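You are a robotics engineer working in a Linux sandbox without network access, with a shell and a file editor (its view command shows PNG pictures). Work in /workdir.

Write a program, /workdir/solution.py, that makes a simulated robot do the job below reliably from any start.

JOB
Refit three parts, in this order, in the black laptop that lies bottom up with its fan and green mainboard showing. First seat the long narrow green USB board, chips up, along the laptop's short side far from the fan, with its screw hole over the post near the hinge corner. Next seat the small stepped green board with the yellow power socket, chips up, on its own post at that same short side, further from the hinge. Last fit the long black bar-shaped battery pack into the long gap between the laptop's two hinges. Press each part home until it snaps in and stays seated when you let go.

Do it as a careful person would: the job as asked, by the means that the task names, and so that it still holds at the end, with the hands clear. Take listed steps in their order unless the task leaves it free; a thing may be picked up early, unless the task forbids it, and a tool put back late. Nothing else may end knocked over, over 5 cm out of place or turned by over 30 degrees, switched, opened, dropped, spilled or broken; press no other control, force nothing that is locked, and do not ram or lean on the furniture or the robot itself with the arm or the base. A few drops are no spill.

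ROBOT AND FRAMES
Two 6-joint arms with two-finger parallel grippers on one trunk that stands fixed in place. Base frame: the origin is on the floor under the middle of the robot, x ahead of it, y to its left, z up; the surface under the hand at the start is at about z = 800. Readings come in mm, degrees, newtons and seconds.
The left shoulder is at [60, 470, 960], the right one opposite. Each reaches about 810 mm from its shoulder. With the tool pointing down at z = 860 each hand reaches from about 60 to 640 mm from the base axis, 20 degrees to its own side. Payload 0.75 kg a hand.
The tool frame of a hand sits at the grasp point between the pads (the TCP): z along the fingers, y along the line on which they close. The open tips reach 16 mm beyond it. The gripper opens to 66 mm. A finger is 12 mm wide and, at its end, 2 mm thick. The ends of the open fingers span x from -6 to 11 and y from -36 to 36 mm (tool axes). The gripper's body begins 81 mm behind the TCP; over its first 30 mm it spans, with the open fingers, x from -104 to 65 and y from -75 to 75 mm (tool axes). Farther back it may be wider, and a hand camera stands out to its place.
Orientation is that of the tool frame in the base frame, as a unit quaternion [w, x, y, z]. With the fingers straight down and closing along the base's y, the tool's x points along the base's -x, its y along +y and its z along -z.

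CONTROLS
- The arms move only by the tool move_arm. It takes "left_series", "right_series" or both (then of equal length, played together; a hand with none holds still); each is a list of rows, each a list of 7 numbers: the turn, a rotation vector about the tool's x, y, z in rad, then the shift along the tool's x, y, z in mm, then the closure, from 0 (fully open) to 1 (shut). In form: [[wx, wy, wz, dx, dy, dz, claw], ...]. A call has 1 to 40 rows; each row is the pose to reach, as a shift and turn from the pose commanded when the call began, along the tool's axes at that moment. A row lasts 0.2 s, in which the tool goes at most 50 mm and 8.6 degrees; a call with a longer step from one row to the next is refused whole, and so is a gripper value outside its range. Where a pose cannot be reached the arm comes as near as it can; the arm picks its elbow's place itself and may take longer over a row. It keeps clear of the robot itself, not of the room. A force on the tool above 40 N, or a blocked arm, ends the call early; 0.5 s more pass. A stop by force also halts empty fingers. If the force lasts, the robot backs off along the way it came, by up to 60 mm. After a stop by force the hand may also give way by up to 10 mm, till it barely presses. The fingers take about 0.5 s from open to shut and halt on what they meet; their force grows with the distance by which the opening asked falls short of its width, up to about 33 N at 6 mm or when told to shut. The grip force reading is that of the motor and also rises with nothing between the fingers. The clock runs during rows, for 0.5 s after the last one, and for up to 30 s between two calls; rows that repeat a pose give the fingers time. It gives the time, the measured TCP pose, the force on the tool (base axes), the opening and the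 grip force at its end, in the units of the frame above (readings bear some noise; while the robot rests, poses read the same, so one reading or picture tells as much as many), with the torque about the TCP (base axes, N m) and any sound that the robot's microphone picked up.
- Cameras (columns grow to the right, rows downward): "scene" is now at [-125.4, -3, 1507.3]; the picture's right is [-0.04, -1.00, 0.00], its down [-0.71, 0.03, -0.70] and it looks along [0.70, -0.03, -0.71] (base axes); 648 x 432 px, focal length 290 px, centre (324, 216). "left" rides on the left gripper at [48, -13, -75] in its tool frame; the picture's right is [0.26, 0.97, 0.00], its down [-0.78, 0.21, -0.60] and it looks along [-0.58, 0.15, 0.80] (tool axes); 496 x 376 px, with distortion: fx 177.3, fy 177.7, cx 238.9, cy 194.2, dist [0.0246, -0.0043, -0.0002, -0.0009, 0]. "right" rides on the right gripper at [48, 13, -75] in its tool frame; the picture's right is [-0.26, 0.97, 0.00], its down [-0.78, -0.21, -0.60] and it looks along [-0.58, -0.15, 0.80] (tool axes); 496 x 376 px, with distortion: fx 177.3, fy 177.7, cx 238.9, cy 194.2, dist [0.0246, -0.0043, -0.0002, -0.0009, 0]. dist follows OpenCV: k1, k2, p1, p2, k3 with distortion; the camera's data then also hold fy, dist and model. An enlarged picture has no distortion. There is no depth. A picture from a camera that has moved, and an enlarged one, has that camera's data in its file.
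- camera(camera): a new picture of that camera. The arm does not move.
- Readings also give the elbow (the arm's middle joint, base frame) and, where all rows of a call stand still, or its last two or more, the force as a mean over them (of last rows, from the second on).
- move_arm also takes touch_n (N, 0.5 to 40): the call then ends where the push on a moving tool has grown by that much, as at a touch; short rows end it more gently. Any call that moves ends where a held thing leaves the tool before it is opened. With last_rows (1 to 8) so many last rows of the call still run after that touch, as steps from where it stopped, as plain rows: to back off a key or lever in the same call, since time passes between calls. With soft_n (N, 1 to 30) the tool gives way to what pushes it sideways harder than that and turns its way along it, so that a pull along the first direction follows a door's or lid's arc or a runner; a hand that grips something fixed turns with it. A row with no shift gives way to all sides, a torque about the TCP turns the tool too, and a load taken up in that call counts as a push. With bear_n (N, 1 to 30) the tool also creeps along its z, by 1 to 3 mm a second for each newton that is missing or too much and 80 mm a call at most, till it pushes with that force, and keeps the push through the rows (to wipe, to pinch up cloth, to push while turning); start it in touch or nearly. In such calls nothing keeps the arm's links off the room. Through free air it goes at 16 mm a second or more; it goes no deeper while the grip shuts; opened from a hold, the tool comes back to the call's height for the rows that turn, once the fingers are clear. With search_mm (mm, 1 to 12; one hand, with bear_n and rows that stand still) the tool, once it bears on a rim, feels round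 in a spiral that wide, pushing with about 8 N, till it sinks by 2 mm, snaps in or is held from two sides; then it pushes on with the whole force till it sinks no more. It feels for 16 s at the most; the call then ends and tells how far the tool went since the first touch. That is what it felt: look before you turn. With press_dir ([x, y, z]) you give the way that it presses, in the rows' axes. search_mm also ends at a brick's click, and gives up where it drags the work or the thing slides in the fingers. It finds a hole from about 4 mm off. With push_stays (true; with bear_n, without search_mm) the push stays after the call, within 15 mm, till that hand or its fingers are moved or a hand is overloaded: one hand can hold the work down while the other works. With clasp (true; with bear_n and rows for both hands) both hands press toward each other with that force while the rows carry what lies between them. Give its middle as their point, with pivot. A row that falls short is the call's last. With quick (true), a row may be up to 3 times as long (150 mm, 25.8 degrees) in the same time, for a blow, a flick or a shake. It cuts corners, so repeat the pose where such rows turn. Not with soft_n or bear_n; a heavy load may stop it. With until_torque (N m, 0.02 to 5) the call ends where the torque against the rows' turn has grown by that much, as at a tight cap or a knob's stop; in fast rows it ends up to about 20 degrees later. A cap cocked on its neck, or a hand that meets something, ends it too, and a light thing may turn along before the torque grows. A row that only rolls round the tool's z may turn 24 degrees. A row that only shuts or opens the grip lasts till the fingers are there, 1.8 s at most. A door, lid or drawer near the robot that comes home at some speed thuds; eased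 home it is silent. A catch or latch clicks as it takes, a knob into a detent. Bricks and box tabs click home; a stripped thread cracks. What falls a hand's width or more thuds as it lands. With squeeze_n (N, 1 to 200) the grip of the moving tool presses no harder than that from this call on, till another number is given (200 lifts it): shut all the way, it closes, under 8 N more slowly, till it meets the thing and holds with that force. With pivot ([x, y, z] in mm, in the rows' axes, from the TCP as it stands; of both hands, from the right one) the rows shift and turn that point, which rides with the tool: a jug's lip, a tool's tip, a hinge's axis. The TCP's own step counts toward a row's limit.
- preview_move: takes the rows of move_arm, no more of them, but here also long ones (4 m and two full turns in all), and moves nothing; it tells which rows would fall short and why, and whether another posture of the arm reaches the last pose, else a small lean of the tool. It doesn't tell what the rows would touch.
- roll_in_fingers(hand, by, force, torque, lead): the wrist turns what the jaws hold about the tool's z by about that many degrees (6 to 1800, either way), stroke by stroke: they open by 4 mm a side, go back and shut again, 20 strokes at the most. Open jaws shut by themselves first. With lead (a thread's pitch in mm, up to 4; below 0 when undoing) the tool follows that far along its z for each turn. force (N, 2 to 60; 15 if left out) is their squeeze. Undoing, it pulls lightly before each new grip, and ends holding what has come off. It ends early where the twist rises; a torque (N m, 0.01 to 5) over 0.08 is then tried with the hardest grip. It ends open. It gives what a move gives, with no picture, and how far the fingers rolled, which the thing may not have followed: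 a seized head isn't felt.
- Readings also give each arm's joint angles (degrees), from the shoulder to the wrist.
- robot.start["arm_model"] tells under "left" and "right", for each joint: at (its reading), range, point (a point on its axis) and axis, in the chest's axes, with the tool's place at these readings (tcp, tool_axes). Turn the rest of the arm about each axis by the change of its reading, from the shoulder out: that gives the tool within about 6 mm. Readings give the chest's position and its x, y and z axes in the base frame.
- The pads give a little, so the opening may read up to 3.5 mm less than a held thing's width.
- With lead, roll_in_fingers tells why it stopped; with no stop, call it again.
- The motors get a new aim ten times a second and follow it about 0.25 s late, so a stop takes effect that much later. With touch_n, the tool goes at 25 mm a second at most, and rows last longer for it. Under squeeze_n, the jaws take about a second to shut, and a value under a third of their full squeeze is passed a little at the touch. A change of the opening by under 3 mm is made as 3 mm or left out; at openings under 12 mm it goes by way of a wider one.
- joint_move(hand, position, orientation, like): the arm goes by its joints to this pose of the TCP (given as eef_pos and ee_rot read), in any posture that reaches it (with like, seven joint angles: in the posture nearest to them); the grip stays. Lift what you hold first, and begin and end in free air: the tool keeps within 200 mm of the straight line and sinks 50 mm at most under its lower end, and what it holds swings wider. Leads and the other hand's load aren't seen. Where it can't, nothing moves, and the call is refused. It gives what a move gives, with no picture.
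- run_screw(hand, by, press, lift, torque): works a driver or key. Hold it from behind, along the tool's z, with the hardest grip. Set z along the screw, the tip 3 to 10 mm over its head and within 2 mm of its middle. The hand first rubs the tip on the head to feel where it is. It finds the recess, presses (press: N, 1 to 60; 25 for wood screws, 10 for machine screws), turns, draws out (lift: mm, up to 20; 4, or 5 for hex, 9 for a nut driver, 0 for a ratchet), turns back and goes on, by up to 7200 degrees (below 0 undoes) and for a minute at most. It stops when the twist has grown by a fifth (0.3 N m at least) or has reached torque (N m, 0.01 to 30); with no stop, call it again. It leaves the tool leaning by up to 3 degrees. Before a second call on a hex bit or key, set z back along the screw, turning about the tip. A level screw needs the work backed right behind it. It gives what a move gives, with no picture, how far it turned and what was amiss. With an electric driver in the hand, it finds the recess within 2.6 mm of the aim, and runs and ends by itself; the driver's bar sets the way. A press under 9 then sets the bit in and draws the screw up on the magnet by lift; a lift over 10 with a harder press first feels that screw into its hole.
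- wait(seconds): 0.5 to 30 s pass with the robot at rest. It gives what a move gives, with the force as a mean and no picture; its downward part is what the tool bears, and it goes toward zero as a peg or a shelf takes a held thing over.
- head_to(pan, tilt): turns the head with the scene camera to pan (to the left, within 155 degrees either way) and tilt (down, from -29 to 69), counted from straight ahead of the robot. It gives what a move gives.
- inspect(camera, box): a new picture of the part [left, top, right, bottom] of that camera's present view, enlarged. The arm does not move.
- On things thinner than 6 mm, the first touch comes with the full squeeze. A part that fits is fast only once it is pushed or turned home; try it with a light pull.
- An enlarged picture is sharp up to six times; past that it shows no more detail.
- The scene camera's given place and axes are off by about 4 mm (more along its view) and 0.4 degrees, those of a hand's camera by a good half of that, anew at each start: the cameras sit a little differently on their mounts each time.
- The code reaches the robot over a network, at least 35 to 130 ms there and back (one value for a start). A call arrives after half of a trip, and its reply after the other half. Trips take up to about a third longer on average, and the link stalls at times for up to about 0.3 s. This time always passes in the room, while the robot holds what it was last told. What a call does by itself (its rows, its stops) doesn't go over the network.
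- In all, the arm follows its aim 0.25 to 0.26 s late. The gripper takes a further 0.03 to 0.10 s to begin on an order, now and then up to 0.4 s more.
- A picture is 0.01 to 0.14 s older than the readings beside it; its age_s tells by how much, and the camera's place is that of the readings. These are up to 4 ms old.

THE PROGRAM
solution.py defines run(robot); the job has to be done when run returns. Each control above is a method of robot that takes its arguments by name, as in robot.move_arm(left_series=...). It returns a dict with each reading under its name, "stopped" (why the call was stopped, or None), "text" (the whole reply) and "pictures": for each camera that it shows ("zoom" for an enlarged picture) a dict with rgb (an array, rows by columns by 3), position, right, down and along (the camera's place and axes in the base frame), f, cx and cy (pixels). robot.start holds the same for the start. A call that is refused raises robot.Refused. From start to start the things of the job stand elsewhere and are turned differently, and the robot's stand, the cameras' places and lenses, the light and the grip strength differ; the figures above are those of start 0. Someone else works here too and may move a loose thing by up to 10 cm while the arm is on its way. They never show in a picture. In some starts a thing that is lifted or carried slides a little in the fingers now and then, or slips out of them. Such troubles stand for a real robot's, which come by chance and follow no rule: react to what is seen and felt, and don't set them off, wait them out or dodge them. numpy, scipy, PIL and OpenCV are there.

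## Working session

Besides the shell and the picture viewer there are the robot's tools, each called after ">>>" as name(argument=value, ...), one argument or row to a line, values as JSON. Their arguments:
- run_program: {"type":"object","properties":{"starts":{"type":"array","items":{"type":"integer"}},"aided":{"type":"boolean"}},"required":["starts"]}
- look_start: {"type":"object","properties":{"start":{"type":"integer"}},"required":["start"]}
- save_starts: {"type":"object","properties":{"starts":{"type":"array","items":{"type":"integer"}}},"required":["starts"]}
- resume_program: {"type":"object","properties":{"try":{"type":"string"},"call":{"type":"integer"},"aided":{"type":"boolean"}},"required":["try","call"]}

Start 0 reads:
t: 0.0
left_eef_pos: [275.0, 93.0, 1080.7]
left_ee_rot: [-0.004, 0.001, 1.0, 0.005]
left_wrist_force: [0.7, 0.8, -0.3]
left_moment: [-0.03, -0.02, 0.0]
left_grip_width: 66.0
left_grip_force: 0.0
left_joint angles: [60.3, 16.1, 0.0, 64.5, 0.1, 100.1, 60.2]
left_elbow: [130.0, 348.0, 1232.0]
right_eef_pos: [359.1, -214.0, 996.4]
right_ee_rot: [-0.004, 0.0, 1.0, -0.004]
right_wrist_force: [0.6, -0.1, 0.0]
right_moment: [0.01, 0.0, -0.03]
right_grip_width: 66.0
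right_grip_force: 0.0
right_joint angles: [40.6, 8.0, 0.0, 92.1, 0.0, 80.6, 40.5]
right_elbow: [136.0, -405.1, 1248.7]
chest position: [0.1, -0.0, 960.1]
chest axes: [[1.0, -0.0002, 0.0], [0.0002, 1.0, 0.0], [0.0, 0.0, 1.0]]
head pan, tilt: [-2.1, 45.6]
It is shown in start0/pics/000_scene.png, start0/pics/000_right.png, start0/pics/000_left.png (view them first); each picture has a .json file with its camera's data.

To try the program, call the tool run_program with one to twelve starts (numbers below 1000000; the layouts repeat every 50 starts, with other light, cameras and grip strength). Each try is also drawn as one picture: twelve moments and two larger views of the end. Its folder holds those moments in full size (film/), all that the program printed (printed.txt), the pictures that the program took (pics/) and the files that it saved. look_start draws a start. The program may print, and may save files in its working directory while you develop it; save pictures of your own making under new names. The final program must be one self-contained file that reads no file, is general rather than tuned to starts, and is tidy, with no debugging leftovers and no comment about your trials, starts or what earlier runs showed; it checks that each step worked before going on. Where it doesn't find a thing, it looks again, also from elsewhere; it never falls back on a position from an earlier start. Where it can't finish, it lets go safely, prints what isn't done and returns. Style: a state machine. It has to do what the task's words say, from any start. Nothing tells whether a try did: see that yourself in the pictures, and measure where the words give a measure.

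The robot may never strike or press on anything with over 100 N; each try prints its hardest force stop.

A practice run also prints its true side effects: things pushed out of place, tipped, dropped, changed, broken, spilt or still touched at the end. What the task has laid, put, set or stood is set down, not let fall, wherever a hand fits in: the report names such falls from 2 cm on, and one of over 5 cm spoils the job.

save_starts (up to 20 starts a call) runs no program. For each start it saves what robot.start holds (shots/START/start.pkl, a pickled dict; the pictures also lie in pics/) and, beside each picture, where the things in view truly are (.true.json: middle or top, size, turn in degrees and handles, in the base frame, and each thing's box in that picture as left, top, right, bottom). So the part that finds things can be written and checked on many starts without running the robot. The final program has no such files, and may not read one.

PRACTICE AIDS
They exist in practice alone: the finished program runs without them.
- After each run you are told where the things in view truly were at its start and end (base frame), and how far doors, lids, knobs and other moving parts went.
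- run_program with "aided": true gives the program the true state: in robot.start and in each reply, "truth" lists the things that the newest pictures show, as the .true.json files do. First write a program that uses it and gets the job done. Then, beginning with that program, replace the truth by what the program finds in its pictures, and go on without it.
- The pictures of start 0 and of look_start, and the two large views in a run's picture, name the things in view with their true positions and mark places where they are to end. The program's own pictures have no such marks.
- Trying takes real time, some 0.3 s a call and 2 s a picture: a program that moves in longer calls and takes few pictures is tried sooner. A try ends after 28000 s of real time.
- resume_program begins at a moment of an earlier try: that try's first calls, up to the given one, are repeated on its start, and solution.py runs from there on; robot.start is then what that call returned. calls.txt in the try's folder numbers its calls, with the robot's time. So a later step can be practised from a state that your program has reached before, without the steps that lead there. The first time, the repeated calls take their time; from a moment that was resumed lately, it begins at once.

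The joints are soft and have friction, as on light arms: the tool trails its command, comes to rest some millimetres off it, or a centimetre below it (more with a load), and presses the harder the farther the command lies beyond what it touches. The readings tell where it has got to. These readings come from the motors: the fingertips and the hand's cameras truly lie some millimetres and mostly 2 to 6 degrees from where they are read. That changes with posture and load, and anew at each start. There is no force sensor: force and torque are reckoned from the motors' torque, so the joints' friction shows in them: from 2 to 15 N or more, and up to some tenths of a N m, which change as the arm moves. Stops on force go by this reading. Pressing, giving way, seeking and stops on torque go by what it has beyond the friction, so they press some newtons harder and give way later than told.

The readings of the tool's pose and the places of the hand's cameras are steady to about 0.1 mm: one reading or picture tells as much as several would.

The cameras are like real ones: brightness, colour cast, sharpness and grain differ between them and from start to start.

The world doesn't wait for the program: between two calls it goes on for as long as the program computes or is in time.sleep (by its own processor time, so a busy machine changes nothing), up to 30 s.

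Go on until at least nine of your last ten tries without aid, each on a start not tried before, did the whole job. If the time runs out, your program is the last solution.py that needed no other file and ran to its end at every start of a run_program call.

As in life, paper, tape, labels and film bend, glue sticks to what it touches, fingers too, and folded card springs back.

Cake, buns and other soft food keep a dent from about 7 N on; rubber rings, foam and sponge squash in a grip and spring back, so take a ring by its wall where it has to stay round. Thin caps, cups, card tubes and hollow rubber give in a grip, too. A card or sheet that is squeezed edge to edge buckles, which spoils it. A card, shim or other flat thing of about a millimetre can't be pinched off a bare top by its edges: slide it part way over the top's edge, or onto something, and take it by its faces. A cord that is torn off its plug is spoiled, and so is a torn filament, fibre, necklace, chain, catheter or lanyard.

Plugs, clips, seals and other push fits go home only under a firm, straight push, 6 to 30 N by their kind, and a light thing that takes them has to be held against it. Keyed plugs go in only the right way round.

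```bash
cd /workdir; ls -laR . | head -50; cat start0/pics/*.json; nproc; free -g; python3 -c "import cv2, scipy, numpy; print(cv2.__version__, scipy.__version__, numpy.__version__)"
```

```text
.:
total 16
drwxr-xr-x  4 agent agent 4096 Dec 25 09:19 .
drwxr-xr-x 22 root  root  4096 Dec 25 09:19 ..
drwxr-xr-x  2 agent agent 4096 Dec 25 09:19 pics
drwxr-xr-x  3 agent agent 4096 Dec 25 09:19 start0

./pics:
total 8
drwxr-xr-x 2 agent agent 4096 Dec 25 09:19 .
drwxr-xr-x 4 agent agent 4096 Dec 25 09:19 ..

./start0:
total 12
drwxr-xr-x 3 agent agent 4096 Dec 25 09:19 .
drwxr-xr-x 4 agent agent 4096 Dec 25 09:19 ..
drwxr-xr-x 2 agent agent 4096 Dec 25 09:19 pics

./start0/pics:
total 924
drwxr-xr-x 2 agent agent   4096 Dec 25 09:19 .
drwxr-xr-x 3 agent agent   4096 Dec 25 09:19 ..
-rw-r--r-- 1 agent agent    273 Jan  1  1970 000_left.json
-rw-r--r-- 1 agent agent 269482 Jan  1  1970 000_left.png
-rw-r--r-- 1 agent agent    276 Jan  1  1970 000_right.json
-rw-r--r-- 1 agent agent 289403 Jan  1  1970 000_right.png
-rw-r--r-- 1 agent agent    197 Jan  1  1970 000_scene.json
-rw-r--r-- 1 agent agent 364402 Jan  1  1970 000_scene.png
{"position": [227.8, 79.4, 1155.3], "right": [-0.2556, 0.9667, 0.012], "down": [0.7807, 0.199, 0.5923], "along": [0.5703, 0.1608, -0.8056], "f": 177.3, "cx": 238.9, "cy": 194.2, "fy": 177.7, "dist": [0.0246, -0.0043, -0.0002, -0.0009, 0], "model": "radial", "age_s": 0.027}{"position": [312.0, -200.7, 1072.5], "right": [0.2548, 0.9669, -0.0098], "down": [0.7814, -0.2, 0.5911], "along": [0.5696, -0.1583, -0.8066], "f": 177.3, "cx": 238.9, "cy": 194.2, "fy": 177.7, "dist": [0.0246, -0.0043, -0.0002, -0.0009, 0], "model": "radial", "age_s": 0.017}{"position": [-125.4, -3.0, 1507.3], "right": [-0.0373, -0.9993, 0.0], "down": [-0.7143, 0.0267, -0.6993], "along":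 [0.6988, -0.0261, -0.7148], "f": 290.4, "cx": 324.0, "cy": 216.0, "age_s": 0.038}2
               total        used        free      shared  buff/cache   available
Mem:               3           0           3           0           0           3
Swap:              0           0           0
4.12.0 1.16.1 2.3.5
```

View /workdir/start0/pics/000_scene.png

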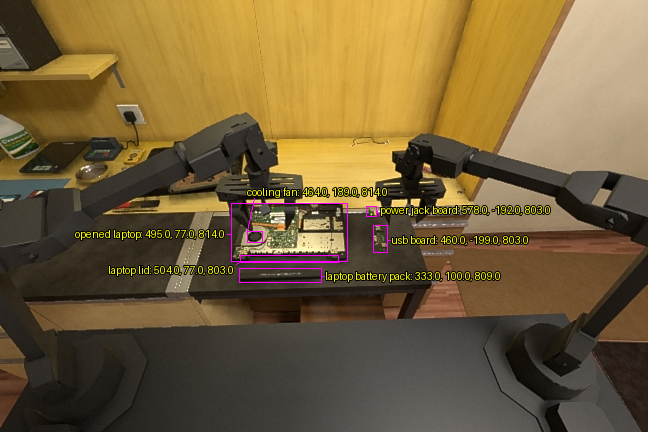

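View /workdir/start0/pics/000_right.png

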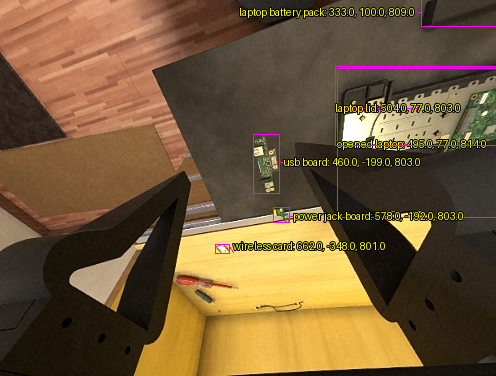

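View /workdir/start0/pics/000_left.png

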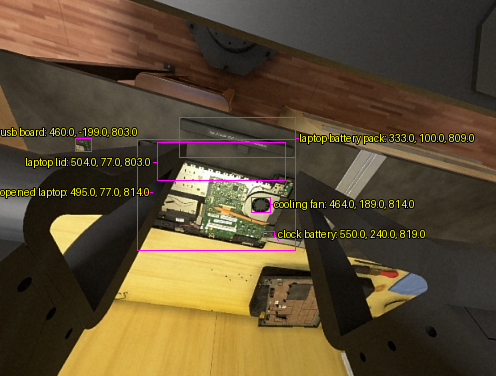

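>>> save_starts(
  starts=[0,1,2,3,4,5,6,7,8,9,10,11,12,13,14,15,16,17,18,19],
)

```text
shots/0: start.pkl, pics/000_scene.true.json, pics/000_right.true.json, pics/000_left.true.json
shots/1: start.pkl, pics/000_scene.true.json, pics/000_right.true.json, pics/000_left.true.json
shots/2: start.pkl, pics/000_scene.true.json, pics/000_right.true.json, pics/000_left.true.json
shots/3: start.pkl, pics/000_scene.true.json, pics/000_right.true.json, pics/000_left.true.json
shots/4: start.pkl, pics/000_scene.true.json, pics/000_right.true.json, pics/000_left.true.json
shots/5: start.pkl, pics/000_scene.true.json, pics/000_right.true.json, pics/000_left.true.json
shots/6: start.pkl, pics/000_scene.true.json, pics/000_right.true.json, pics/000_left.true.json
shots/7: start.pkl, pics/000_scene.true.json, pics/000_right.true.json, pics/000_left.true.json
shots/8: start.pkl, pics/000_scene.true.json, pics/000_right.true.json, pics/000_left.true.json
shots/9: start.pkl, pics/000_scene.true.json, pics/000_right.true.json, pics/000_left.true.json
shots/10: start.pkl, pics/000_scene.true.json, pics/000_right.true.json, pics/000_left.true.json
shots/11: start.pkl, pics/000_scene.true.json, pics/000_right.true.json, pics/000_left.true.json
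shots/12: start.pkl, pics/000_scene.true.json, pics/000_right.true.json, pics/000_left.true.json
shots/13: start.pkl, pics/000_scene.true.json, pics/000_right.true.json, pics/000_left.true.json
shots/14: start.pkl, pics/000_scene.true.json, pics/000_right.true.json, pics/000_left.true.json
shots/15: start.pkl, pics/000_scene.true.json, pics/000_right.true.json, pics/000_left.true.json
shots/16: start.pkl, pics/000_scene.true.json, pics/000_right.true.json, pics/000_left.true.json
shots/17: start.pkl, pics/000_scene.true.json, pics/000_right.true.json, pics/000_left.true.json
shots/18: start.pkl, pics/000_scene.true.json, pics/000_right.true.json, pics/000_left.true.json
shots/19: start.pkl, pics/000_scene.true.json, pics/000_right.true.json, pics/000_left.true.json
```

>>> look_start(
  start=1,
)

```text
t: 0.0
left_eef_pos: [376.8, 181.0, 1006.8]
left_ee_rot: [-0.004, 0.001, 1.0, 0.004]
left_wrist_force: [-0.1, -0.1, 0.6]
left_moment: [0.05, 0.0, -0.01]
left_grip_width: 65.9
left_grip_force: 0.0
left_joint angles: [42.3, 14.5, 0.0, 81.1, 0.0, 85.2, 42.2]
left_elbow: [157.9, 380.8, 1235.9]
right_eef_pos: [335.3, -113.6, 1010.3]
right_ee_rot: [-0.003, 0.0, 1.0, -0.005]
right_wrist_force: [0.2, -0.2, -0.3]
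right_moment: [0.02, -0.01, 0.02]
right_grip_width: 65.9
right_grip_force: 0.0
right_joint angles: [52.3, 18.9, 0.0, 73.9, 0.0, 88.0, 52.3]
right_elbow: [154.0, -348.9, 1225.0]
chest position: [-0.2, 0.0, 960.0]
chest axes: [[1.0, -0.0002, 0.0], [0.0002, 1.0, 0.0], [0.0, 0.0, 1.0]]
head pan, tilt: [14.8, 51.9]
pictures: runs/002_start1/pics/000_scene.png, runs/002_start1/pics/000_right.png, runs/002_start1/pics/000_left.png
```

```bash
cd /workdir; ls shots/0 shots/0/pics runs runs/*; cat shots/0/pics/000_scene.true.json; echo; cat shots/0/pics/000_right.true.json; echo; python3 -c "
import pickle
d=pickle.load(open('shots/0/start.pkl','rb'))
for k,v in d.items():
    if k=='pictures':
        for c,p in v.items(): print(c,{a:(b if a!='rgb' else b.shape) for a,b in p.items()})
    else: print(k,':',v)
"
```

```text
runs:
002_start1

runs/002_start1:
pics

shots/0:
pics
start.pkl

shots/0/pics:
000_left.json
000_left.png
000_left.true.json
000_right.json
000_right.png
000_right.true.json
000_scene.json
000_scene.png
000_scene.true.json
{"time_s": 0.0, "things": [{"name": "opened laptop", "centre": [495.0, 77.0, 814.0], "size": [340.0, 236.0, 14.0], "yaw": -91.0, "tilt": 0, "foot_top_z": [807.0, 821.0], "box": [231, 203, 347, 261]}, {"name": "usb board", "centre": [460.0, -199.0, 803.0], "size": [34.0, 110.0, 6.0], "yaw": -90.0, "tilt": 0, "foot_top_z": [800.0, 806.0], "box": [373, 225, 387, 252]}, {"name": "laptop battery pack", "centre": [333.0, 100.0, 809.0], "size": [226.0, 35.0, 18.0], "yaw": -90.0, "tilt": 0, "foot_top_z": [800.0, 818.0], "box": [239, 268, 321, 282]}, {"name": "power jack board", "centre": [578.0, -192.0, 803.0], "size": [28.0, 43.0, 7.0], "yaw": -90.0, "tilt": 0, "foot_top_z": [800.0, 807.0], "box": [366, 206, 376, 216]}, {"name": "cooling fan", "centre":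 [464.0, 189.0, 814.0], "moves": "turns", "axis": [0.0, 0.0, 1.0], "pivot": [464.0, 189.0, 814.0], "now": -0.0, "shut_open": [0.0, 360.0], "box": [247, 231, 262, 242]}, {"name": "laptop lid", "centre": [504.0, 77.0, 803.0], "handles": [[613.0, 74.0, 803.0]], "moves": "turns", "axis": [0.02, 1.0, 0.0], "pivot": [384.0, 79.0, 806.0], "now": -0.0, "shut_open": [0.0, 135.0], "box": [240, 255, 338, 262]}, {"name": "wireless card", "centre": [662.0, -348.0, 801.0], "size": [27.0, 30.0, 3.0], "yaw": -78.0, "tilt": 0, "foot_top_z": [800.0, 803.0]}, {"name": "clock battery", "centre": [550.0, 240.0, 819.0], "size": [29.0, 21.0, 4.0], "yaw": -91.0, "tilt": 0, "foot_top_z": [817.0, 821.0]}]}
{"time_s": 0.0, "things": [{"name": "opened laptop", "centre": [495.0, 77.0, 814.0], "size": [340.0, 236.0, 14.0], "yaw": -91.0, "tilt": 0, "foot_top_z": [807.0, 821.0], "box": [337, 68, 497, 217]}, {"name": "usb board", "centre": [460.0, -199.0, 803.0], "size": [34.0, 110.0, 6.0], "yaw": -90.0, "tilt": 0, "foot_top_z": [800.0, 806.0], "box": [253, 134, 279, 193]}, {"name": "laptop battery pack", "centre": [333.0, 100.0, 809.0], "size": [226.0, 35.0, 18.0], "yaw": -90.0, "tilt": 0, "foot_top_z": [800.0, 818.0], "box": [421, -2, 498, 26]}, {"name": "power jack board", "centre": [578.0, -192.0, 803.0], "size": [28.0, 43.0, 7.0], "yaw": -90.0, "tilt": 0, "foot_top_z": [800.0, 807.0], "box": [273, 207, 289, 222]}, {"name": "cooling fan", "centre": [464.0, 189.0, 814.0], "moves": "turns", "axis": [0.0, 0.0, 1.0], "pivot": [464.0, 189.0, 814.0], "now": -0.0, "shut_open": [0.0, 360.0]}, {"name": "laptop lid", "centre": [504.0, 77.0, 803.0], "handles": [[613.0, 74.0, 803.0]], "moves": "turns", "axis": [0.02, 1.0, 0.0], "pivot": [384.0, 79.0, 806.0], "now": -0.0, "shut_open": [0.0, 135.0], "box": [335,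 66, 497, 145]}, {"name": "wireless card", "centre": [662.0, -348.0, 801.0], "size": [27.0, 30.0, 3.0], "yaw": -78.0, "tilt": 0, "foot_top_z": [800.0, 803.0], "box": [215, 244, 229, 253]}, {"name": "clock battery", "centre": [550.0, 240.0, 819.0], "size": [29.0, 21.0, 4.0], "yaw": -91.0, "tilt": 0, "foot_top_z": [817.0, 821.0]}]}
stopped : None
text : t: 0.0
left_eef_pos: [275.0, 93.0, 1080.7]
left_ee_rot: [-0.004, 0.001, 1.0, 0.005]
left_wrist_force: [0.7, 0.8, -0.3]
left_moment: [-0.03, -0.02, 0.0]
left_grip_width: 66.0
left_grip_force: 0.0
left_joint angles: [60.3, 16.1, 0.0, 64.5, 0.1, 100.1, 60.2]
left_elbow: [130.0, 348.0, 1232.0]
right_eef_pos: [359.1, -214.0, 996.4]
right_ee_rot: [-0.004, 0.0, 1.0, -0.004]
right_wrist_force: [0.6, -0.1, 0.0]
right_moment: [0.01, 0.0, -0.03]
right_grip_width: 66.0
right_grip_force: 0.0
right_joint angles: [40.6, 8.0, 0.0, 92.1, 0.0, 80.6, 40.5]
right_elbow: [136.0, -405.1, 1248.7]
chest position: [0.1, -0.0, 960.1]
chest axes: [[1.0, -0.0002, 0.0], [0.0002, 1.0, 0.0], [0.0, 0.0, 1.0]]
head pan, tilt: [-2.1, 45.6]
t : 0.0
left_eef_pos : [275.0, 93.0, 1080.7]
left_ee_rot : [-0.004, 0.001, 1.0, 0.005]
left_wrist_force : [0.7, 0.8, -0.3]
left_moment : [-0.03, -0.02, 0.0]
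left_grip_width : 66.0
left_grip_force : 0.0
left_joint angles : [60.3, 16.1, 0.0, 64.5, 0.1, 100.1, 60.2]
left_elbow : [130.0, 348.0, 1232.0]
right_eef_pos : [359.1, -214.0, 996.4]
right_ee_rot : [-0.004, 0.0, 1.0, -0.004]
right_wrist_force : [0.6, -0.1, 0.0]
right_moment : [0.01, 0.0, -0.03]
right_grip_width : 66.0
right_grip_force : 0.0
right_joint angles : [40.6, 8.0, 0.0, 92.1, 0.0, 80.6, 40.5]
right_elbow : [136.0, -405.1, 1248.7]
chest position : [0.1, -0.0, 960.1]
chest axes : [[1.0, -0.0002, 0.0], [0.0002, 1.0, 0.0], [0.0, 0.0, 1.0]]
head pan, tilt : [-2.1, 45.6]
scene {'position': array([-125.4,   -3. , 1507.3]), 'right': array([-0.0373, -0.9993,  0.    ]), 'down': array([-0.7143,  0.0267, -0.6993]), 'along': array([ 0.6988, -0.0261, -0.7148]), 'f': 290.4, 'cx': 324.0, 'cy': 216.0, 'age_s': 0.038, 'rgb': (432, 648, 3)}
right {'position': array([ 312. , -200.7, 1072.5]), 'right': array([ 0.2548,  0.9669, -0.0098]), 'down': array([ 0.7814, -0.2   ,  0.5911]), 'along': array([ 0.5696, -0.1583, -0.8066]), 'f': 177.3, 'cx': 238.9, 'cy': 194.2, 'fy': 177.7, 'dist': array([ 0.0246, -0.0043, -0.0002, -0.0009,  0.    ]), 'model': 'radial', 'age_s': 0.017, 'rgb': (376, 496, 3)}
left {'position': array([ 227.8,   79.4, 1155.3]), 'right': array([-0.2556,  0.9667,  0.012 ]), 'down': array([0.7807, 0.199 , 0.5923]), 'along': array([ 0.5703,  0.1608, -0.8056]), 'f': 177.3, 'cx': 238.9, 'cy': 194.2, 'fy': 177.7, 'dist': array([ 0.0246, -0.0043, -0.0002, -0.0009,  0.    ]), 'model': 'radial', 'age_s': 0.027, 'rgb': (376, 496, 3)}
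arm_model : {'left': {'at': [60.28, 16.13, 0.0, 64.54, 0.07, 100.1, 60.18], 'range': [[-175.0, 175.0], [-104.0, 70.0], [0.0, 0.0], [2.0, 178.0], [-175.0, 175.0], [-105.0, 126.0], [-175.0, 175.0]], 'point': [[60.0, 470.0, -48.1], [60.0, 470.0, 0.0], [60.0, 470.0, 0.0], [129.7, 347.9, 271.6], [227.5, 176.6, 304.1], [276.5, 90.9, 320.3], [275.7, 92.0, 215.5]], 'axis': [[0.0, 0.0, -1.0], [0.8684, 0.4958, 0.0], [0.0, 0.0, 0.0], [0.8684, 0.4958, 0.0], [-0.4893, 0.8569, -0.1621], [0.8685, 0.4956, -0.0012], [0.0077, -0.011, 0.9999]], 'slides': [False, False, False, False, False, False, False], 'tcp': [275.0, 93.1, 120.6], 'tool_axes': [[-1.0, 0.0011, 0.0069], [0.0012, 0.9999, 0.011], [-0.0069, 0.011, -0.9999]]}, 'right': {'at': [40.55, 7.99, 0.0, 92.1, 0.02, 80.56, 40.48], 'range': [[-175.0, 175.0], [-104.0, 70.0], [0.0, 0.0], [2.0, 178.0], [-175.0, 175.0], [-105.0, 126.0], [-175.0, 175.0]], 'point': [[60.0, -470.0, -48.0], [60.0, -470.0, 0.0], [60.0, -470.0, 0.0], [136.5, -404.6, 288.8], [286.1, -276.5, 253.8], [360.9, -212.5, 236.3], [360.0, -213.3, 131.5]], 'axis': [[0.0, 0.0, 1.0], [-0.6501, 0.7598, 0.0], [0.0, 0.0, 0.0], [-0.6501, 0.7598, 0.0], [0.7481, 0.6401, -0.1751], [-0.6501, 0.7599, 0.0004], [-0.0088, -0.0071, -0.9999]], 'slides': [False, False, False, False, False, False, False], 'tcp': [359.2, -213.9, 36.5], 'tool_axes': [[-1.0, -0.0003, 0.0081], [-0.0004, 1.0, -0.0071], [-0.0081, -0.0071, -0.9999]]}}
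```

View /workdir/runs/002_start1/pics/000_scene.png

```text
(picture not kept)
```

```bash
cd /workdir; cat > tab.py <<'E'
import json,pickle,glob,sys
for s in sorted(int(p.split('/')[1]) for p in glob.glob('shots/*')):
    th={}
    for c in ['scene','left','right']:
        for t in json.load(open(f'shots/{s}/pics/000_{c}.true.json'))['things']: th[t['name']]=t
    d=pickle.load(open(f'shots/{s}/start.pkl','rb'))
    o=f'{s:2d} '
    for n in ['opened laptop','usb board','power jack board','laptop battery pack']:
        t=th.get(n)
        o+= f"| {t['centre']} {t['yaw']} {t['size'] if s<20 and n=='opened laptop' else ''}" if t else '| none '
    print(o, d['head pan, tilt'], d['chest position'],[n for n in th if n not in ['opened laptop','usb board','power jack board','laptop battery pack','cooling fan','laptop lid']])
E
python3 tab.py
python3 - <<'E'
from PIL import Image
import pickle
W=Image.new('RGB',(648*3,432*3))
for i in range(9):
    d=pickle.load(open(f'/workdir/shots/{i+2}/start.pkl','rb'))
    W.paste(Image.fromarray(d['pictures']['scene']['rgb']),((i%3)*648,(i//3)*432))
W.save('/workdir/pics/m.png')
E
```

```text
 0 | [495.0, 77.0, 814.0] -91.0 [340.0, 236.0, 14.0]| [460.0, -199.0, 803.0] -90.0 | [578.0, -192.0, 803.0] -90.0 | [333.0, 100.0, 809.0] -90.0  [-2.1, 45.6] [0.1, -0.0, 960.1] ['wireless card', 'clock battery']
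 1 | [470.0, 110.0, 814.0] -87.0 [340.0, 236.0, 14.0]| [410.0, -99.0, 803.0] -90.0 | [528.0, -92.0, 803.0] -90.0 | [283.0, 200.0, 809.0] -90.0  [14.8, 51.9] [-0.2, 0.0, 960.0] ['clock battery', 'black aerial lead', 'grey aerial lead', 'wireless card']
 2 | [523.0, 130.0, 814.0] -93.0 [340.0, 236.0, 14.0]| [460.0, -149.0, 803.0] -90.0 | [579.0, -142.0, 803.0] -90.0 | [333.0, 150.0, 809.0] -90.0  [-1.8, 41.7] [0.0, 0.3, 960.2] ['clock battery', 'wireless card']
 3 | [534.0, 197.0, 814.0] -93.0 [340.0, 236.0, 14.0]| [460.0, -99.0, 803.0] -90.0 | [578.0, -92.0, 803.0] -90.0 | [333.0, 200.0, 809.0] -90.0  [9.8, 38.4] [0.0, 0.1, 960.0] ['black aerial lead', 'grey aerial lead', 'clock battery']
 4 | [599.0, 88.0, 814.0] -78.0 [340.0, 236.0, 14.0]| [510.0, -149.0, 803.0] -90.0 | [628.0, -142.0, 803.0] -90.0 | [383.0, 150.0, 809.0] -90.0  [14.4, 55.1] [-0.0, 0.1, 959.9] ['nylon spudger', 'dust brush', 'left top drawer']
 5 | [461.0, 73.0, 814.0] -101.0 [340.0, 236.0, 14.0]| [410.0, -149.0, 803.0] -90.0 | [529.0, -142.0, 803.0] -90.0 | [283.0, 150.0, 809.0] -90.0  [-6.5, 52.1] [0.1, -0.1, 960.1] ['clock battery', 'wireless card']
 6 | [518.0, 128.0, 814.0] -78.0 [340.0, 236.0, 14.0]| [460.0, -99.0, 803.0] -90.0 | [578.0, -92.0, 803.0] -90.0 | [333.0, 200.0, 809.0] -90.0  [23.5, 46.7] [-0.0, 0.1, 959.9] ['clock battery']
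 7 | [513.0, 98.0, 814.0] -93.0 [340.0, 236.0, 14.0]| [460.0, -149.0, 803.0] -90.0 | [578.0, -142.0, 803.0] -90.0 | [333.0, 150.0, 809.0] -90.0  [22.6, 41.7] [0.0, -0.1, 959.9] ['clock battery']
 8 | [574.0, 79.0, 814.0] -80.0 [340.0, 236.0, 14.0]| [510.0, -199.0, 803.0] -90.0 | [628.0, -192.0, 803.0] -90.0 | [383.0, 100.0, 809.0] -90.0  [13.2, 37.7] [-0.2, -0.1, 959.9] ['nylon spudger', 'dust brush', 'left top drawer', 'microfibre cloth']
 9 | [569.0, 102.0, 814.0] -100.0 [340.0, 236.0, 14.0]| [510.0, -149.0, 803.0] -90.0 | [628.0, -142.0, 803.0] -90.0 | [383.0, 150.0, 809.0] -90.0  [-4.7, 37.6] [0.1, 0.0, 959.9] []
10 | [520.0, 130.0, 814.0] -75.0 [340.0, 236.0, 14.0]| [460.0, -99.0, 803.0] -90.0 | [579.0, -92.0, 803.0] -90.0 | [333.0, 200.0, 809.0] -90.0  [-6.8, 43.3] [-0.0, 0.0, 960.0] ['clock battery']
11 | [606.0, 41.0, 814.0] -70.0 [340.0, 236.0, 14.0]| [510.0, -199.0, 803.0] -90.0 | [629.0, -192.0, 803.0] -90.0 | [383.0, 100.0, 809.0] -90.0  [17.9, 38.6] [-0.0, -0.1, 960.0] ['black aerial lead', 'grey aerial lead', 'clock battery', 'wireless card']
12 | [578.0, 112.0, 814.0] -82.0 [340.0, 236.0, 14.0]| [510.0, -149.0, 803.0] -90.0 | [628.0, -142.0, 803.0] -90.0 | [383.0, 150.0, 809.0] -90.0  [18.1, 54.8] [-0.1, 0.0, 960.0] ['clock battery', 'grey aerial lead']
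13 | [511.0, 154.0, 814.0] -90.0 [340.0, 236.0, 14.0]| [460.0, -149.0, 803.0] -90.0 | [579.0, -142.0, 803.0] -90.0 | [333.0, 150.0, 809.0] -90.0  [7.6, 56.5] [-0.2, -0.0, 959.9] ['clock battery']
14 | [591.0, 79.0, 814.0] -70.0 [340.0, 236.0, 14.0]| [510.0, -149.0, 803.0] -90.0 | [629.0, -142.0, 803.0] -90.0 | [383.0, 150.0, 809.0] -90.0  [12.5, 47.1] [0.1, 0.2, 960.0] ['clock battery']
15 | [491.0, 102.0, 814.0] -91.0 [340.0, 236.0, 14.0]| [460.0, -149.0, 803.0] -90.0 | [579.0, -142.0, 803.0] -90.0 | [333.0, 150.0, 809.0] -90.0  [-8.9, 37.8] [-0.0, -0.1, 960.1] ['clock battery', 'wireless card']
16 | [539.0, 162.0, 814.0] -88.0 [340.0, 236.0, 14.0]| [510.0, -99.0, 803.0] -90.0 | [628.0, -92.0, 803.0] -90.0 | [383.0, 200.0, 809.0] -90.0  [18.4, 53.0] [0.0, 0.1, 960.0] ['clock battery']
17 | [491.0, 111.0, 814.0] -98.0 [340.0, 236.0, 14.0]| [410.0, -149.0, 803.0] -90.0 | [529.0, -142.0, 803.0] -90.0 | [283.0, 150.0, 809.0] -90.0  [12.3, 41.6] [0.1, -0.1, 960.0] ['clock battery', 'wireless card']
18 | [548.0, 153.0, 814.0] -96.0 [340.0, 236.0, 14.0]| [510.0, -99.0, 803.0] -90.0 | [628.0, -92.0, 803.0] -90.0 | [383.0, 200.0, 809.0] -90.0  [10.0, 44.2] [0.1, -0.1, 959.9] ['clock battery']
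19 | [480.0, 135.0, 814.0] -79.0 [340.0, 236.0, 14.0]| [410.0, -99.0, 803.0] -90.0 | [528.0, -92.0, 803.0] -90.0 | [283.0, 200.0, 809.0] -90.0  [24.2, 54.9] [0.1, -0.1, 960.0] ['clock battery', 'wireless card']
```

View /workdir/pics/m.png

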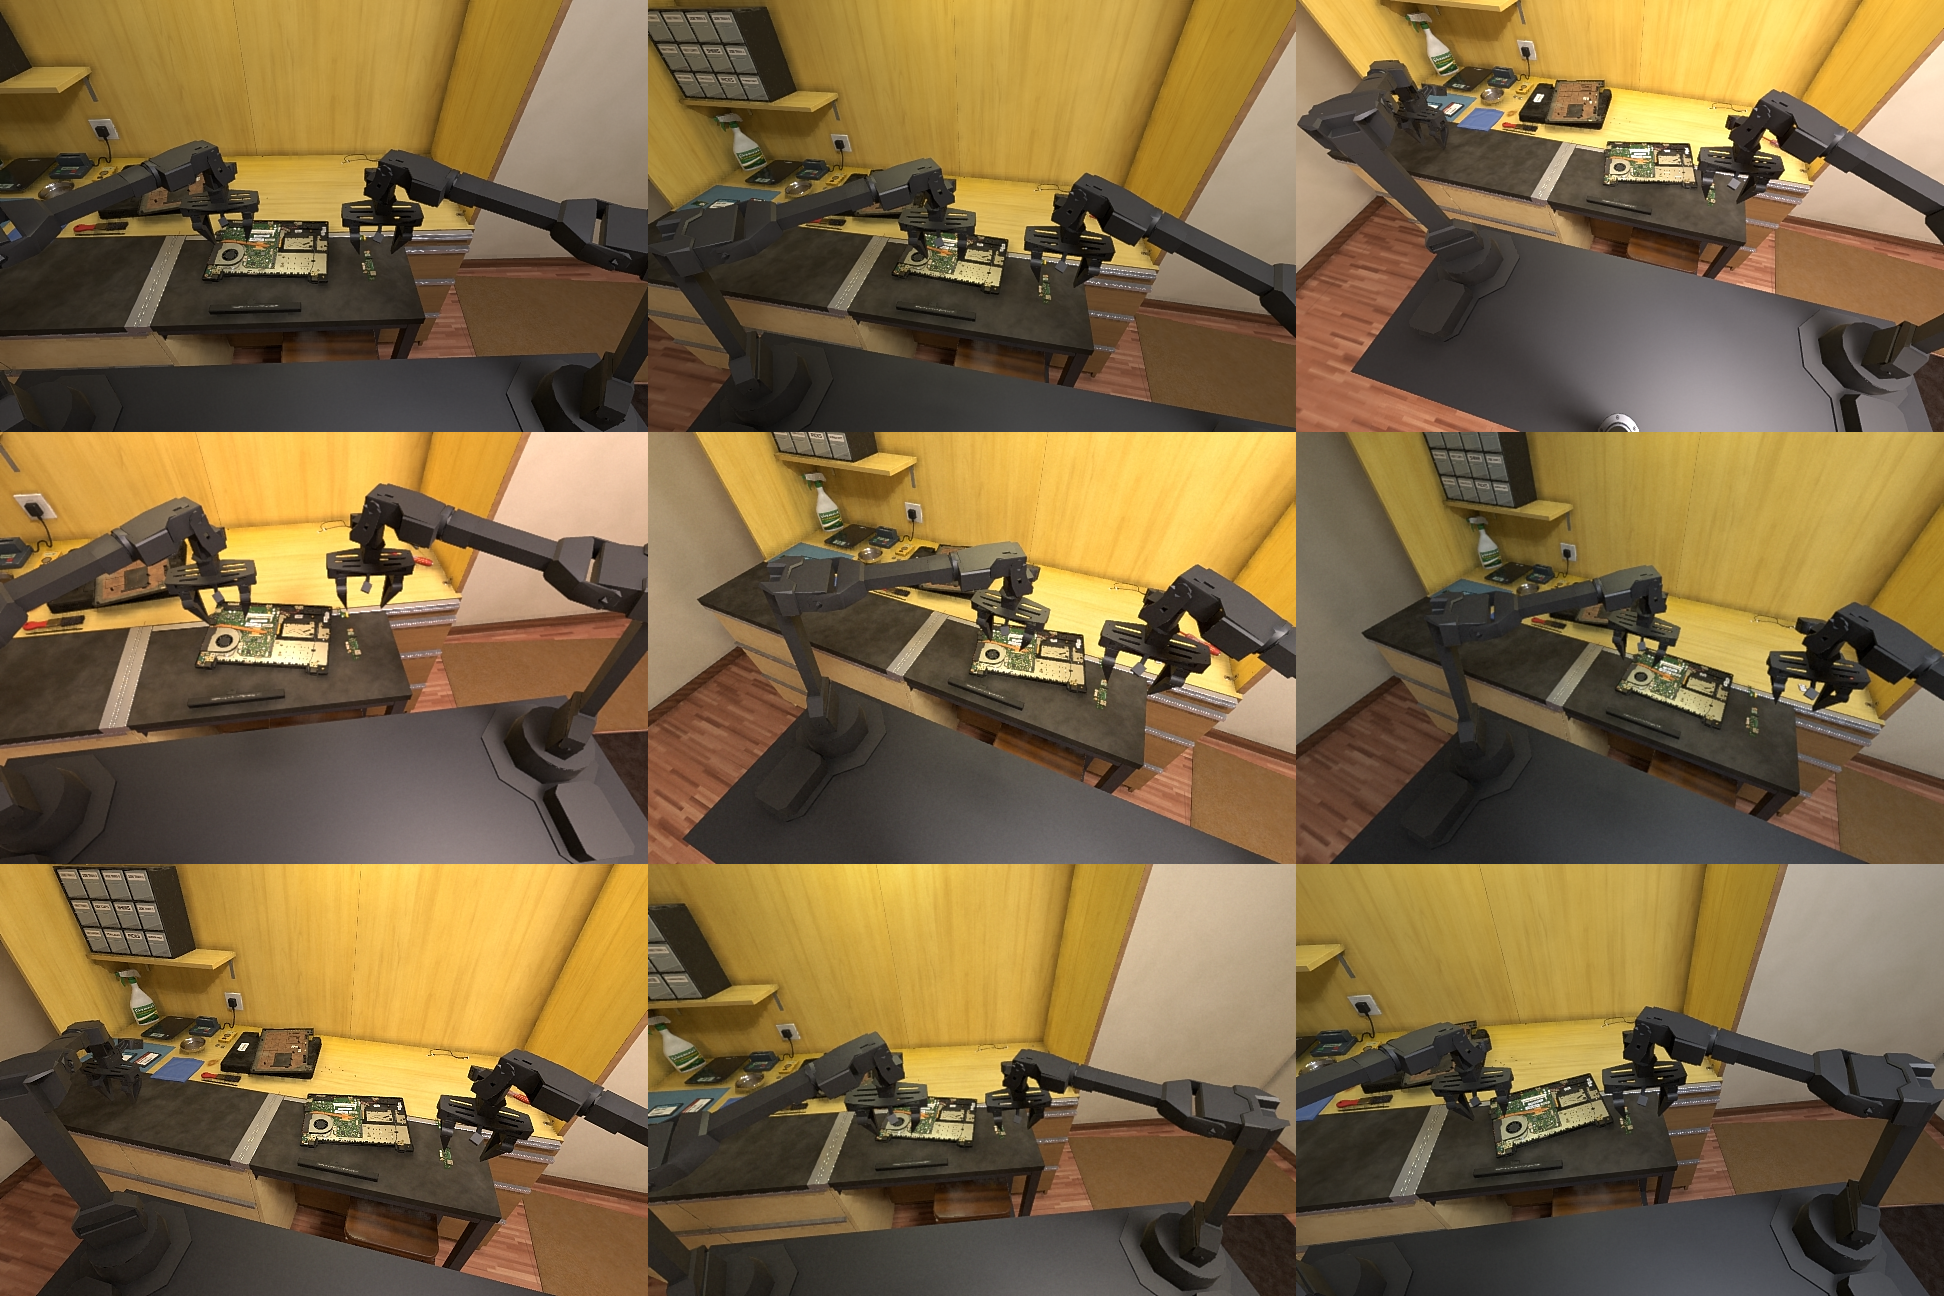

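```bash
mkdir -p /workdir/dev; cd /workdir; cat > dev/lib0.py <<'E'
import numpy as np, json, time, pickle
from scipy.spatial.transform import Rotation as Rot
def q2R(q): return Rot.from_quat([q[1],q[2],q[3],q[0]]).as_matrix()
def down(yaw_deg, pitch=0):
    return Rot.from_euler('z',yaw_deg,degrees=True).as_matrix()@np.diag([-1.,1,-1])@Rot.from_euler('y',pitch,degrees=True).as_matrix()
class A:
    def __init__(s,robot):
        s.r=robot; s.last=robot.start
        s.cmd={h:(np.array(s.last[h+'_eef_pos'],float),q2R(s.last[h+'_ee_rot'])) for h in('left','right')}
        s.claw={'left':0.,'right':0.}
    def go(s,h,p,R=None,claw=None,step=30,hold=2,**kw):
        p0,R0=s.cmd[h]; p=np.array(p,float)
        if R is None: R=R0
        if claw is not None: s.claw[h]=claw
        d=R0.T@(p-p0); w=Rot.from_matrix(R0.T@R).as_rotvec()
        n=int(max(1,np.ceil(np.linalg.norm(d)/step),np.ceil(np.degrees(np.linalg.norm(w))/7)))
        rows=[list(w*k/n)+list(d*k/n)+[s.claw[h]] for k in range(1,n+1)]
        rows+=[rows[-1]]*hold
        s.last=s.r.move_arm(**{h+'_series':[[float(x) for x in r] for r in rows]},**kw)
        s.cmd[h]=(p,R)
        Rm=q2R(s.last[h+'_ee_rot'])
        print(h,'cmd',p.round(1),'err',(np.array(s.last[h+'_eef_pos'])-p).round(1),'rot',np.degrees(Rot.from_matrix(Rm@R.T).as_rotvec()).round(1),'F',s.last[h+'_wrist_force'],'w',s.last[h+'_grip_width'],s.last['stopped'],list(s.last.get('pictures',{})))
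        return s.last
def proj(pic,P):
    d=np.array(P,float)-pic['position']
    z=d@pic['along']
    return np.array([pic['cx']+pic['f']*(d@pic['right'])/z,pic['cy']+pic['f']*(d@pic['down'])/z])
def zoom(robot,cam,pic,P,k):
    H,W=pic['rgb'].shape[:2]
    u,v=proj(pic,P); w=W/k/2; h=H/k/2
    u=np.clip(u,w,W-w); v=np.clip(v,h,H-h)
    return robot.inspect(camera=cam,box=[int(u-w),int(v-h),int(u+w),int(v+h)])
E
cat dev/lib0.py > solution.py; cat >> solution.py <<'E'
def run(robot):
    a=A(robot)
    T={t['name']:t for t in robot.start['truth']} if isinstance(robot.start['truth'],list) else robot.start['truth']
    print(robot.start['truth'])
    r=a.go('left',[300,420,1000],down(0))
    print(r['text'])
    r=a.go('right',[300,-380,1000],down(0))
    r=robot.camera(camera='scene'); print(r['text']); pic=r['pictures']['scene']
    for P,k in [([495,77,814],4),([495,-30,814],6),([520,-199,803],6),([333,100,809],6)]:
        z=zoom(robot,'scene',pic,P,k); print(z['text']); print({k:v for k,v in z['pictures']['zoom'].items() if k!='rgb'},z['pictures']['zoom']['rgb'].shape)
    for P in [[460,-199,803],[578,-192,803],[440,-65,814],[540,-65,814]]:
        r=a.go('right',np.array(P)+[-10,0,90],down(0))
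        pic=robot.camera(camera='right')['pictures']['right']
        z=zoom(robot,'right',pic,P,2.5);print({k:v for k,v in z['pictures']['zoom'].items() if k!='rgb'},z['pictures']['zoom']['rgb'].shape)
    r=a.go('right',[300,-380,1000],down(0))
    for P in [[333,100,809],[385,77,814]]:
        r=a.go('left',np.array(P)+[0,0,130],down(0))
        pic=robot.camera(camera='left')['pictures']['left']
        z=zoom(robot,'left',pic,P,1.7)
E
```

```text
(no output)
```

>>> run_program(
  starts=[0],
  aided=true,
)

```text
start 0: the program ran to its end; ended at 24 s after 26 calls; force stops 0; side effects: none; picture: runs/003_start0/film.png
truly, at the start (base frame, mm): opened laptop middle [495.0, 77.0, 814.0], turned -91.0 degrees; usb board middle [460.0, -199.0, 803.0], turned -90.0 degrees; laptop battery pack middle [333.0, 100.0, 809.0], turned -90.0 degrees; power jack board middle [578.0, -192.0, 803.0], turned -90.0 degrees; cooling fan middle [464.0, 189.0, 814.0], turned to -0.0 degrees (shut 0.0, open 360.0); laptop lid middle [504.0, 77.0, 803.0], turned to -0.0 degrees (shut 0.0, open 135.0); wireless card middle [662.0, -348.0, 801.0], turned -78.0 degrees; clock battery middle [550.0, 240.0, 819.0], turned -91.0 degrees
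truly, at the end (base frame, mm): opened laptop middle [495.0, 77.0, 814.0], turned -91.0 degrees; laptop battery pack middle [333.0, 100.0, 809.0], turned -90.0 degrees; laptop lid middle [504.0, 77.0, 803.0], turned to -0.0 degrees (shut 0.0, open 135.0); cooling fan middle [464.0, 189.0, 814.0], turned to -0.0 degrees (shut 0.0, open 360.0); black aerial lead middle [493.0, -22.0, 811.0]; grey aerial lead middle [498.0, -25.0, 811.0]; clock battery middle [550.0, 240.0, 819.0], turned -91.0 degrees; usb board middle [460.0, -199.0, 803.0], turned -90.0 degrees; power jack board middle [578.0, -192.0, 803.0], turned -90.0 degrees
truly, parts that move: cooling fan turns from 0 (shut) to 360 (open) degrees: -0 at the start, -0 to -0 on the way, -0 at the end; laptop lid turns from 0 (shut) to 135 (open) degrees: -0 at the start, -0 to -0 on the way, -0 at the end; left top drawer slides from 0 (shut) to 360 (open) mm: 0 at the start, 0 to 0 on the way, 0 at the end; right top drawer slides from 0 (shut) to 340 (open) mm: 0 at the start, 0 to 0 on the way, 0 at the end
371, -0.9993,  0.    ]), 'down': array([-0.7143,  0.0265, -0.6993]), 'along': array([ 0.6988, -0.0259, -0.7148]), 'f': 1742.4, 'cx': 318.0, 'cy': 144.0, 'age_s': 0.052} (432, 648, 3)
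6.00 times; it has an f, cx and cy of its own
{'position': array([-125.4,   -3. , 1507.3]), 'right': array([-0.0371, -0.9993,  0.    ]), 'down': array([-0.7143,  0.0265, -0.6993]), 'along': array([ 0.6988, -0.0259, -0.7148]), 'f': 1742.4, 'cx': 12.0, 'cy': 174.0, 'age_s': 0.022} (432, 648, 3)
6.00 times; it has an f, cx and cy of its own
{'position': array([-125.4,   -3. , 1507.3]), 'right': array([-0.0371, -0.9993,  0.    ]), 'down': array([-0.7143,  0.0265, -0.6993]), 'along': array([ 0.6988, -0.0259, -0.7148]), 'f': 1742.4, 'cx': 582.0, 'cy': -132.0, 'age_s': 0.025} (432, 648, 3)
right cmd [ 450. -199.  893.] err [-0.4 -1.9  2.4] rot [0.3 0.  0. ] F [-16.2, -13.0, -1.7] w 66.0 None []
{'position': array([ 401.8, -188.5,  971.4]), 'right': array([0.2556, 0.9668, 0.0057]), 'down': array([ 0.7761, -0.2086,  0.595 ]), 'along': array([ 0.5764, -0.1476, -0.8037]), 'f': 445.1, 'cx': 238.7, 'cy': 323.7, 'age_s': 0.039} (375, 496, 3)
right cmd [ 568. -192.  893.] err [-0.6  3.3  4.1] rot [ 0.3  0.1 -0.1] F [-33.1, -17.0, -4.7] w 66.0 None []
{'position': array([ 519.6, -176.1,  973.2]), 'right': array([0.2562, 0.9666, 0.0032]), 'down': array([ 0.7774, -0.208 ,  0.5936]), 'along': array([ 0.5745, -0.1496, -0.8047]), 'f': 445.3, 'cx': 250.9, 'cy': 321.3, 'age_s': 0.022} (375, 496, 3)
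right cmd [430. -65. 904.] err [ -0.5  -0.9 -20.2] rot [-1.5  1.4  0. ] F [18.5, 20.4, -1.7] w 66.0 None []
{'position': array([383.7, -51. , 960.2]), 'right': array([ 0.2547,  0.9665, -0.0322]), 'down': array([ 0.791 , -0.1891,  0.5818]), 'along': array([ 0.5562, -0.1737, -0.8127]), 'f': 445.2, 'cx': 232.6, 'cy': 298.0, 'age_s': 0.038} (375, 496, 3)
right cmd [530. -65. 904.] err [-45.4   2.2   2.6] rot [ 0.1 -0.1 -0.1] F [-8.0, -7.7, 0.9] w 66.0 None []
{'position': array([436.6, -49.9, 982.2]), 'right': array([0.2567, 0.9665, 0.002 ]), 'down': array([ 0.7751, -0.2071,  0.597 ]), 'along': array([ 0.5774, -0.1517, -0.8023]), 'f': 446.6, 'cx': 222.5, 'cy': 227.6, 'age_s': 0.049} (375, 496, 3)
right cmd [ 300. -380. 1000.] err [-43.7   1.   -2.3] rot [ 0.3  0.  -0.1] F [11.0, 6.6, 2.9] w 66.0 None []
left cmd [333. 100. 939.] err [-2.1  1.2  2. ] rot [-0.5  0.   0.2] F [-9.6, 14.5, -2.8] w 66.0 None []
left cmd [385.  77. 944.] err [-4.  -0.4  1. ] rot [-0.3  0.   0.3] F [-14.3, 16.3, -4.7] w 66.0 None []
```

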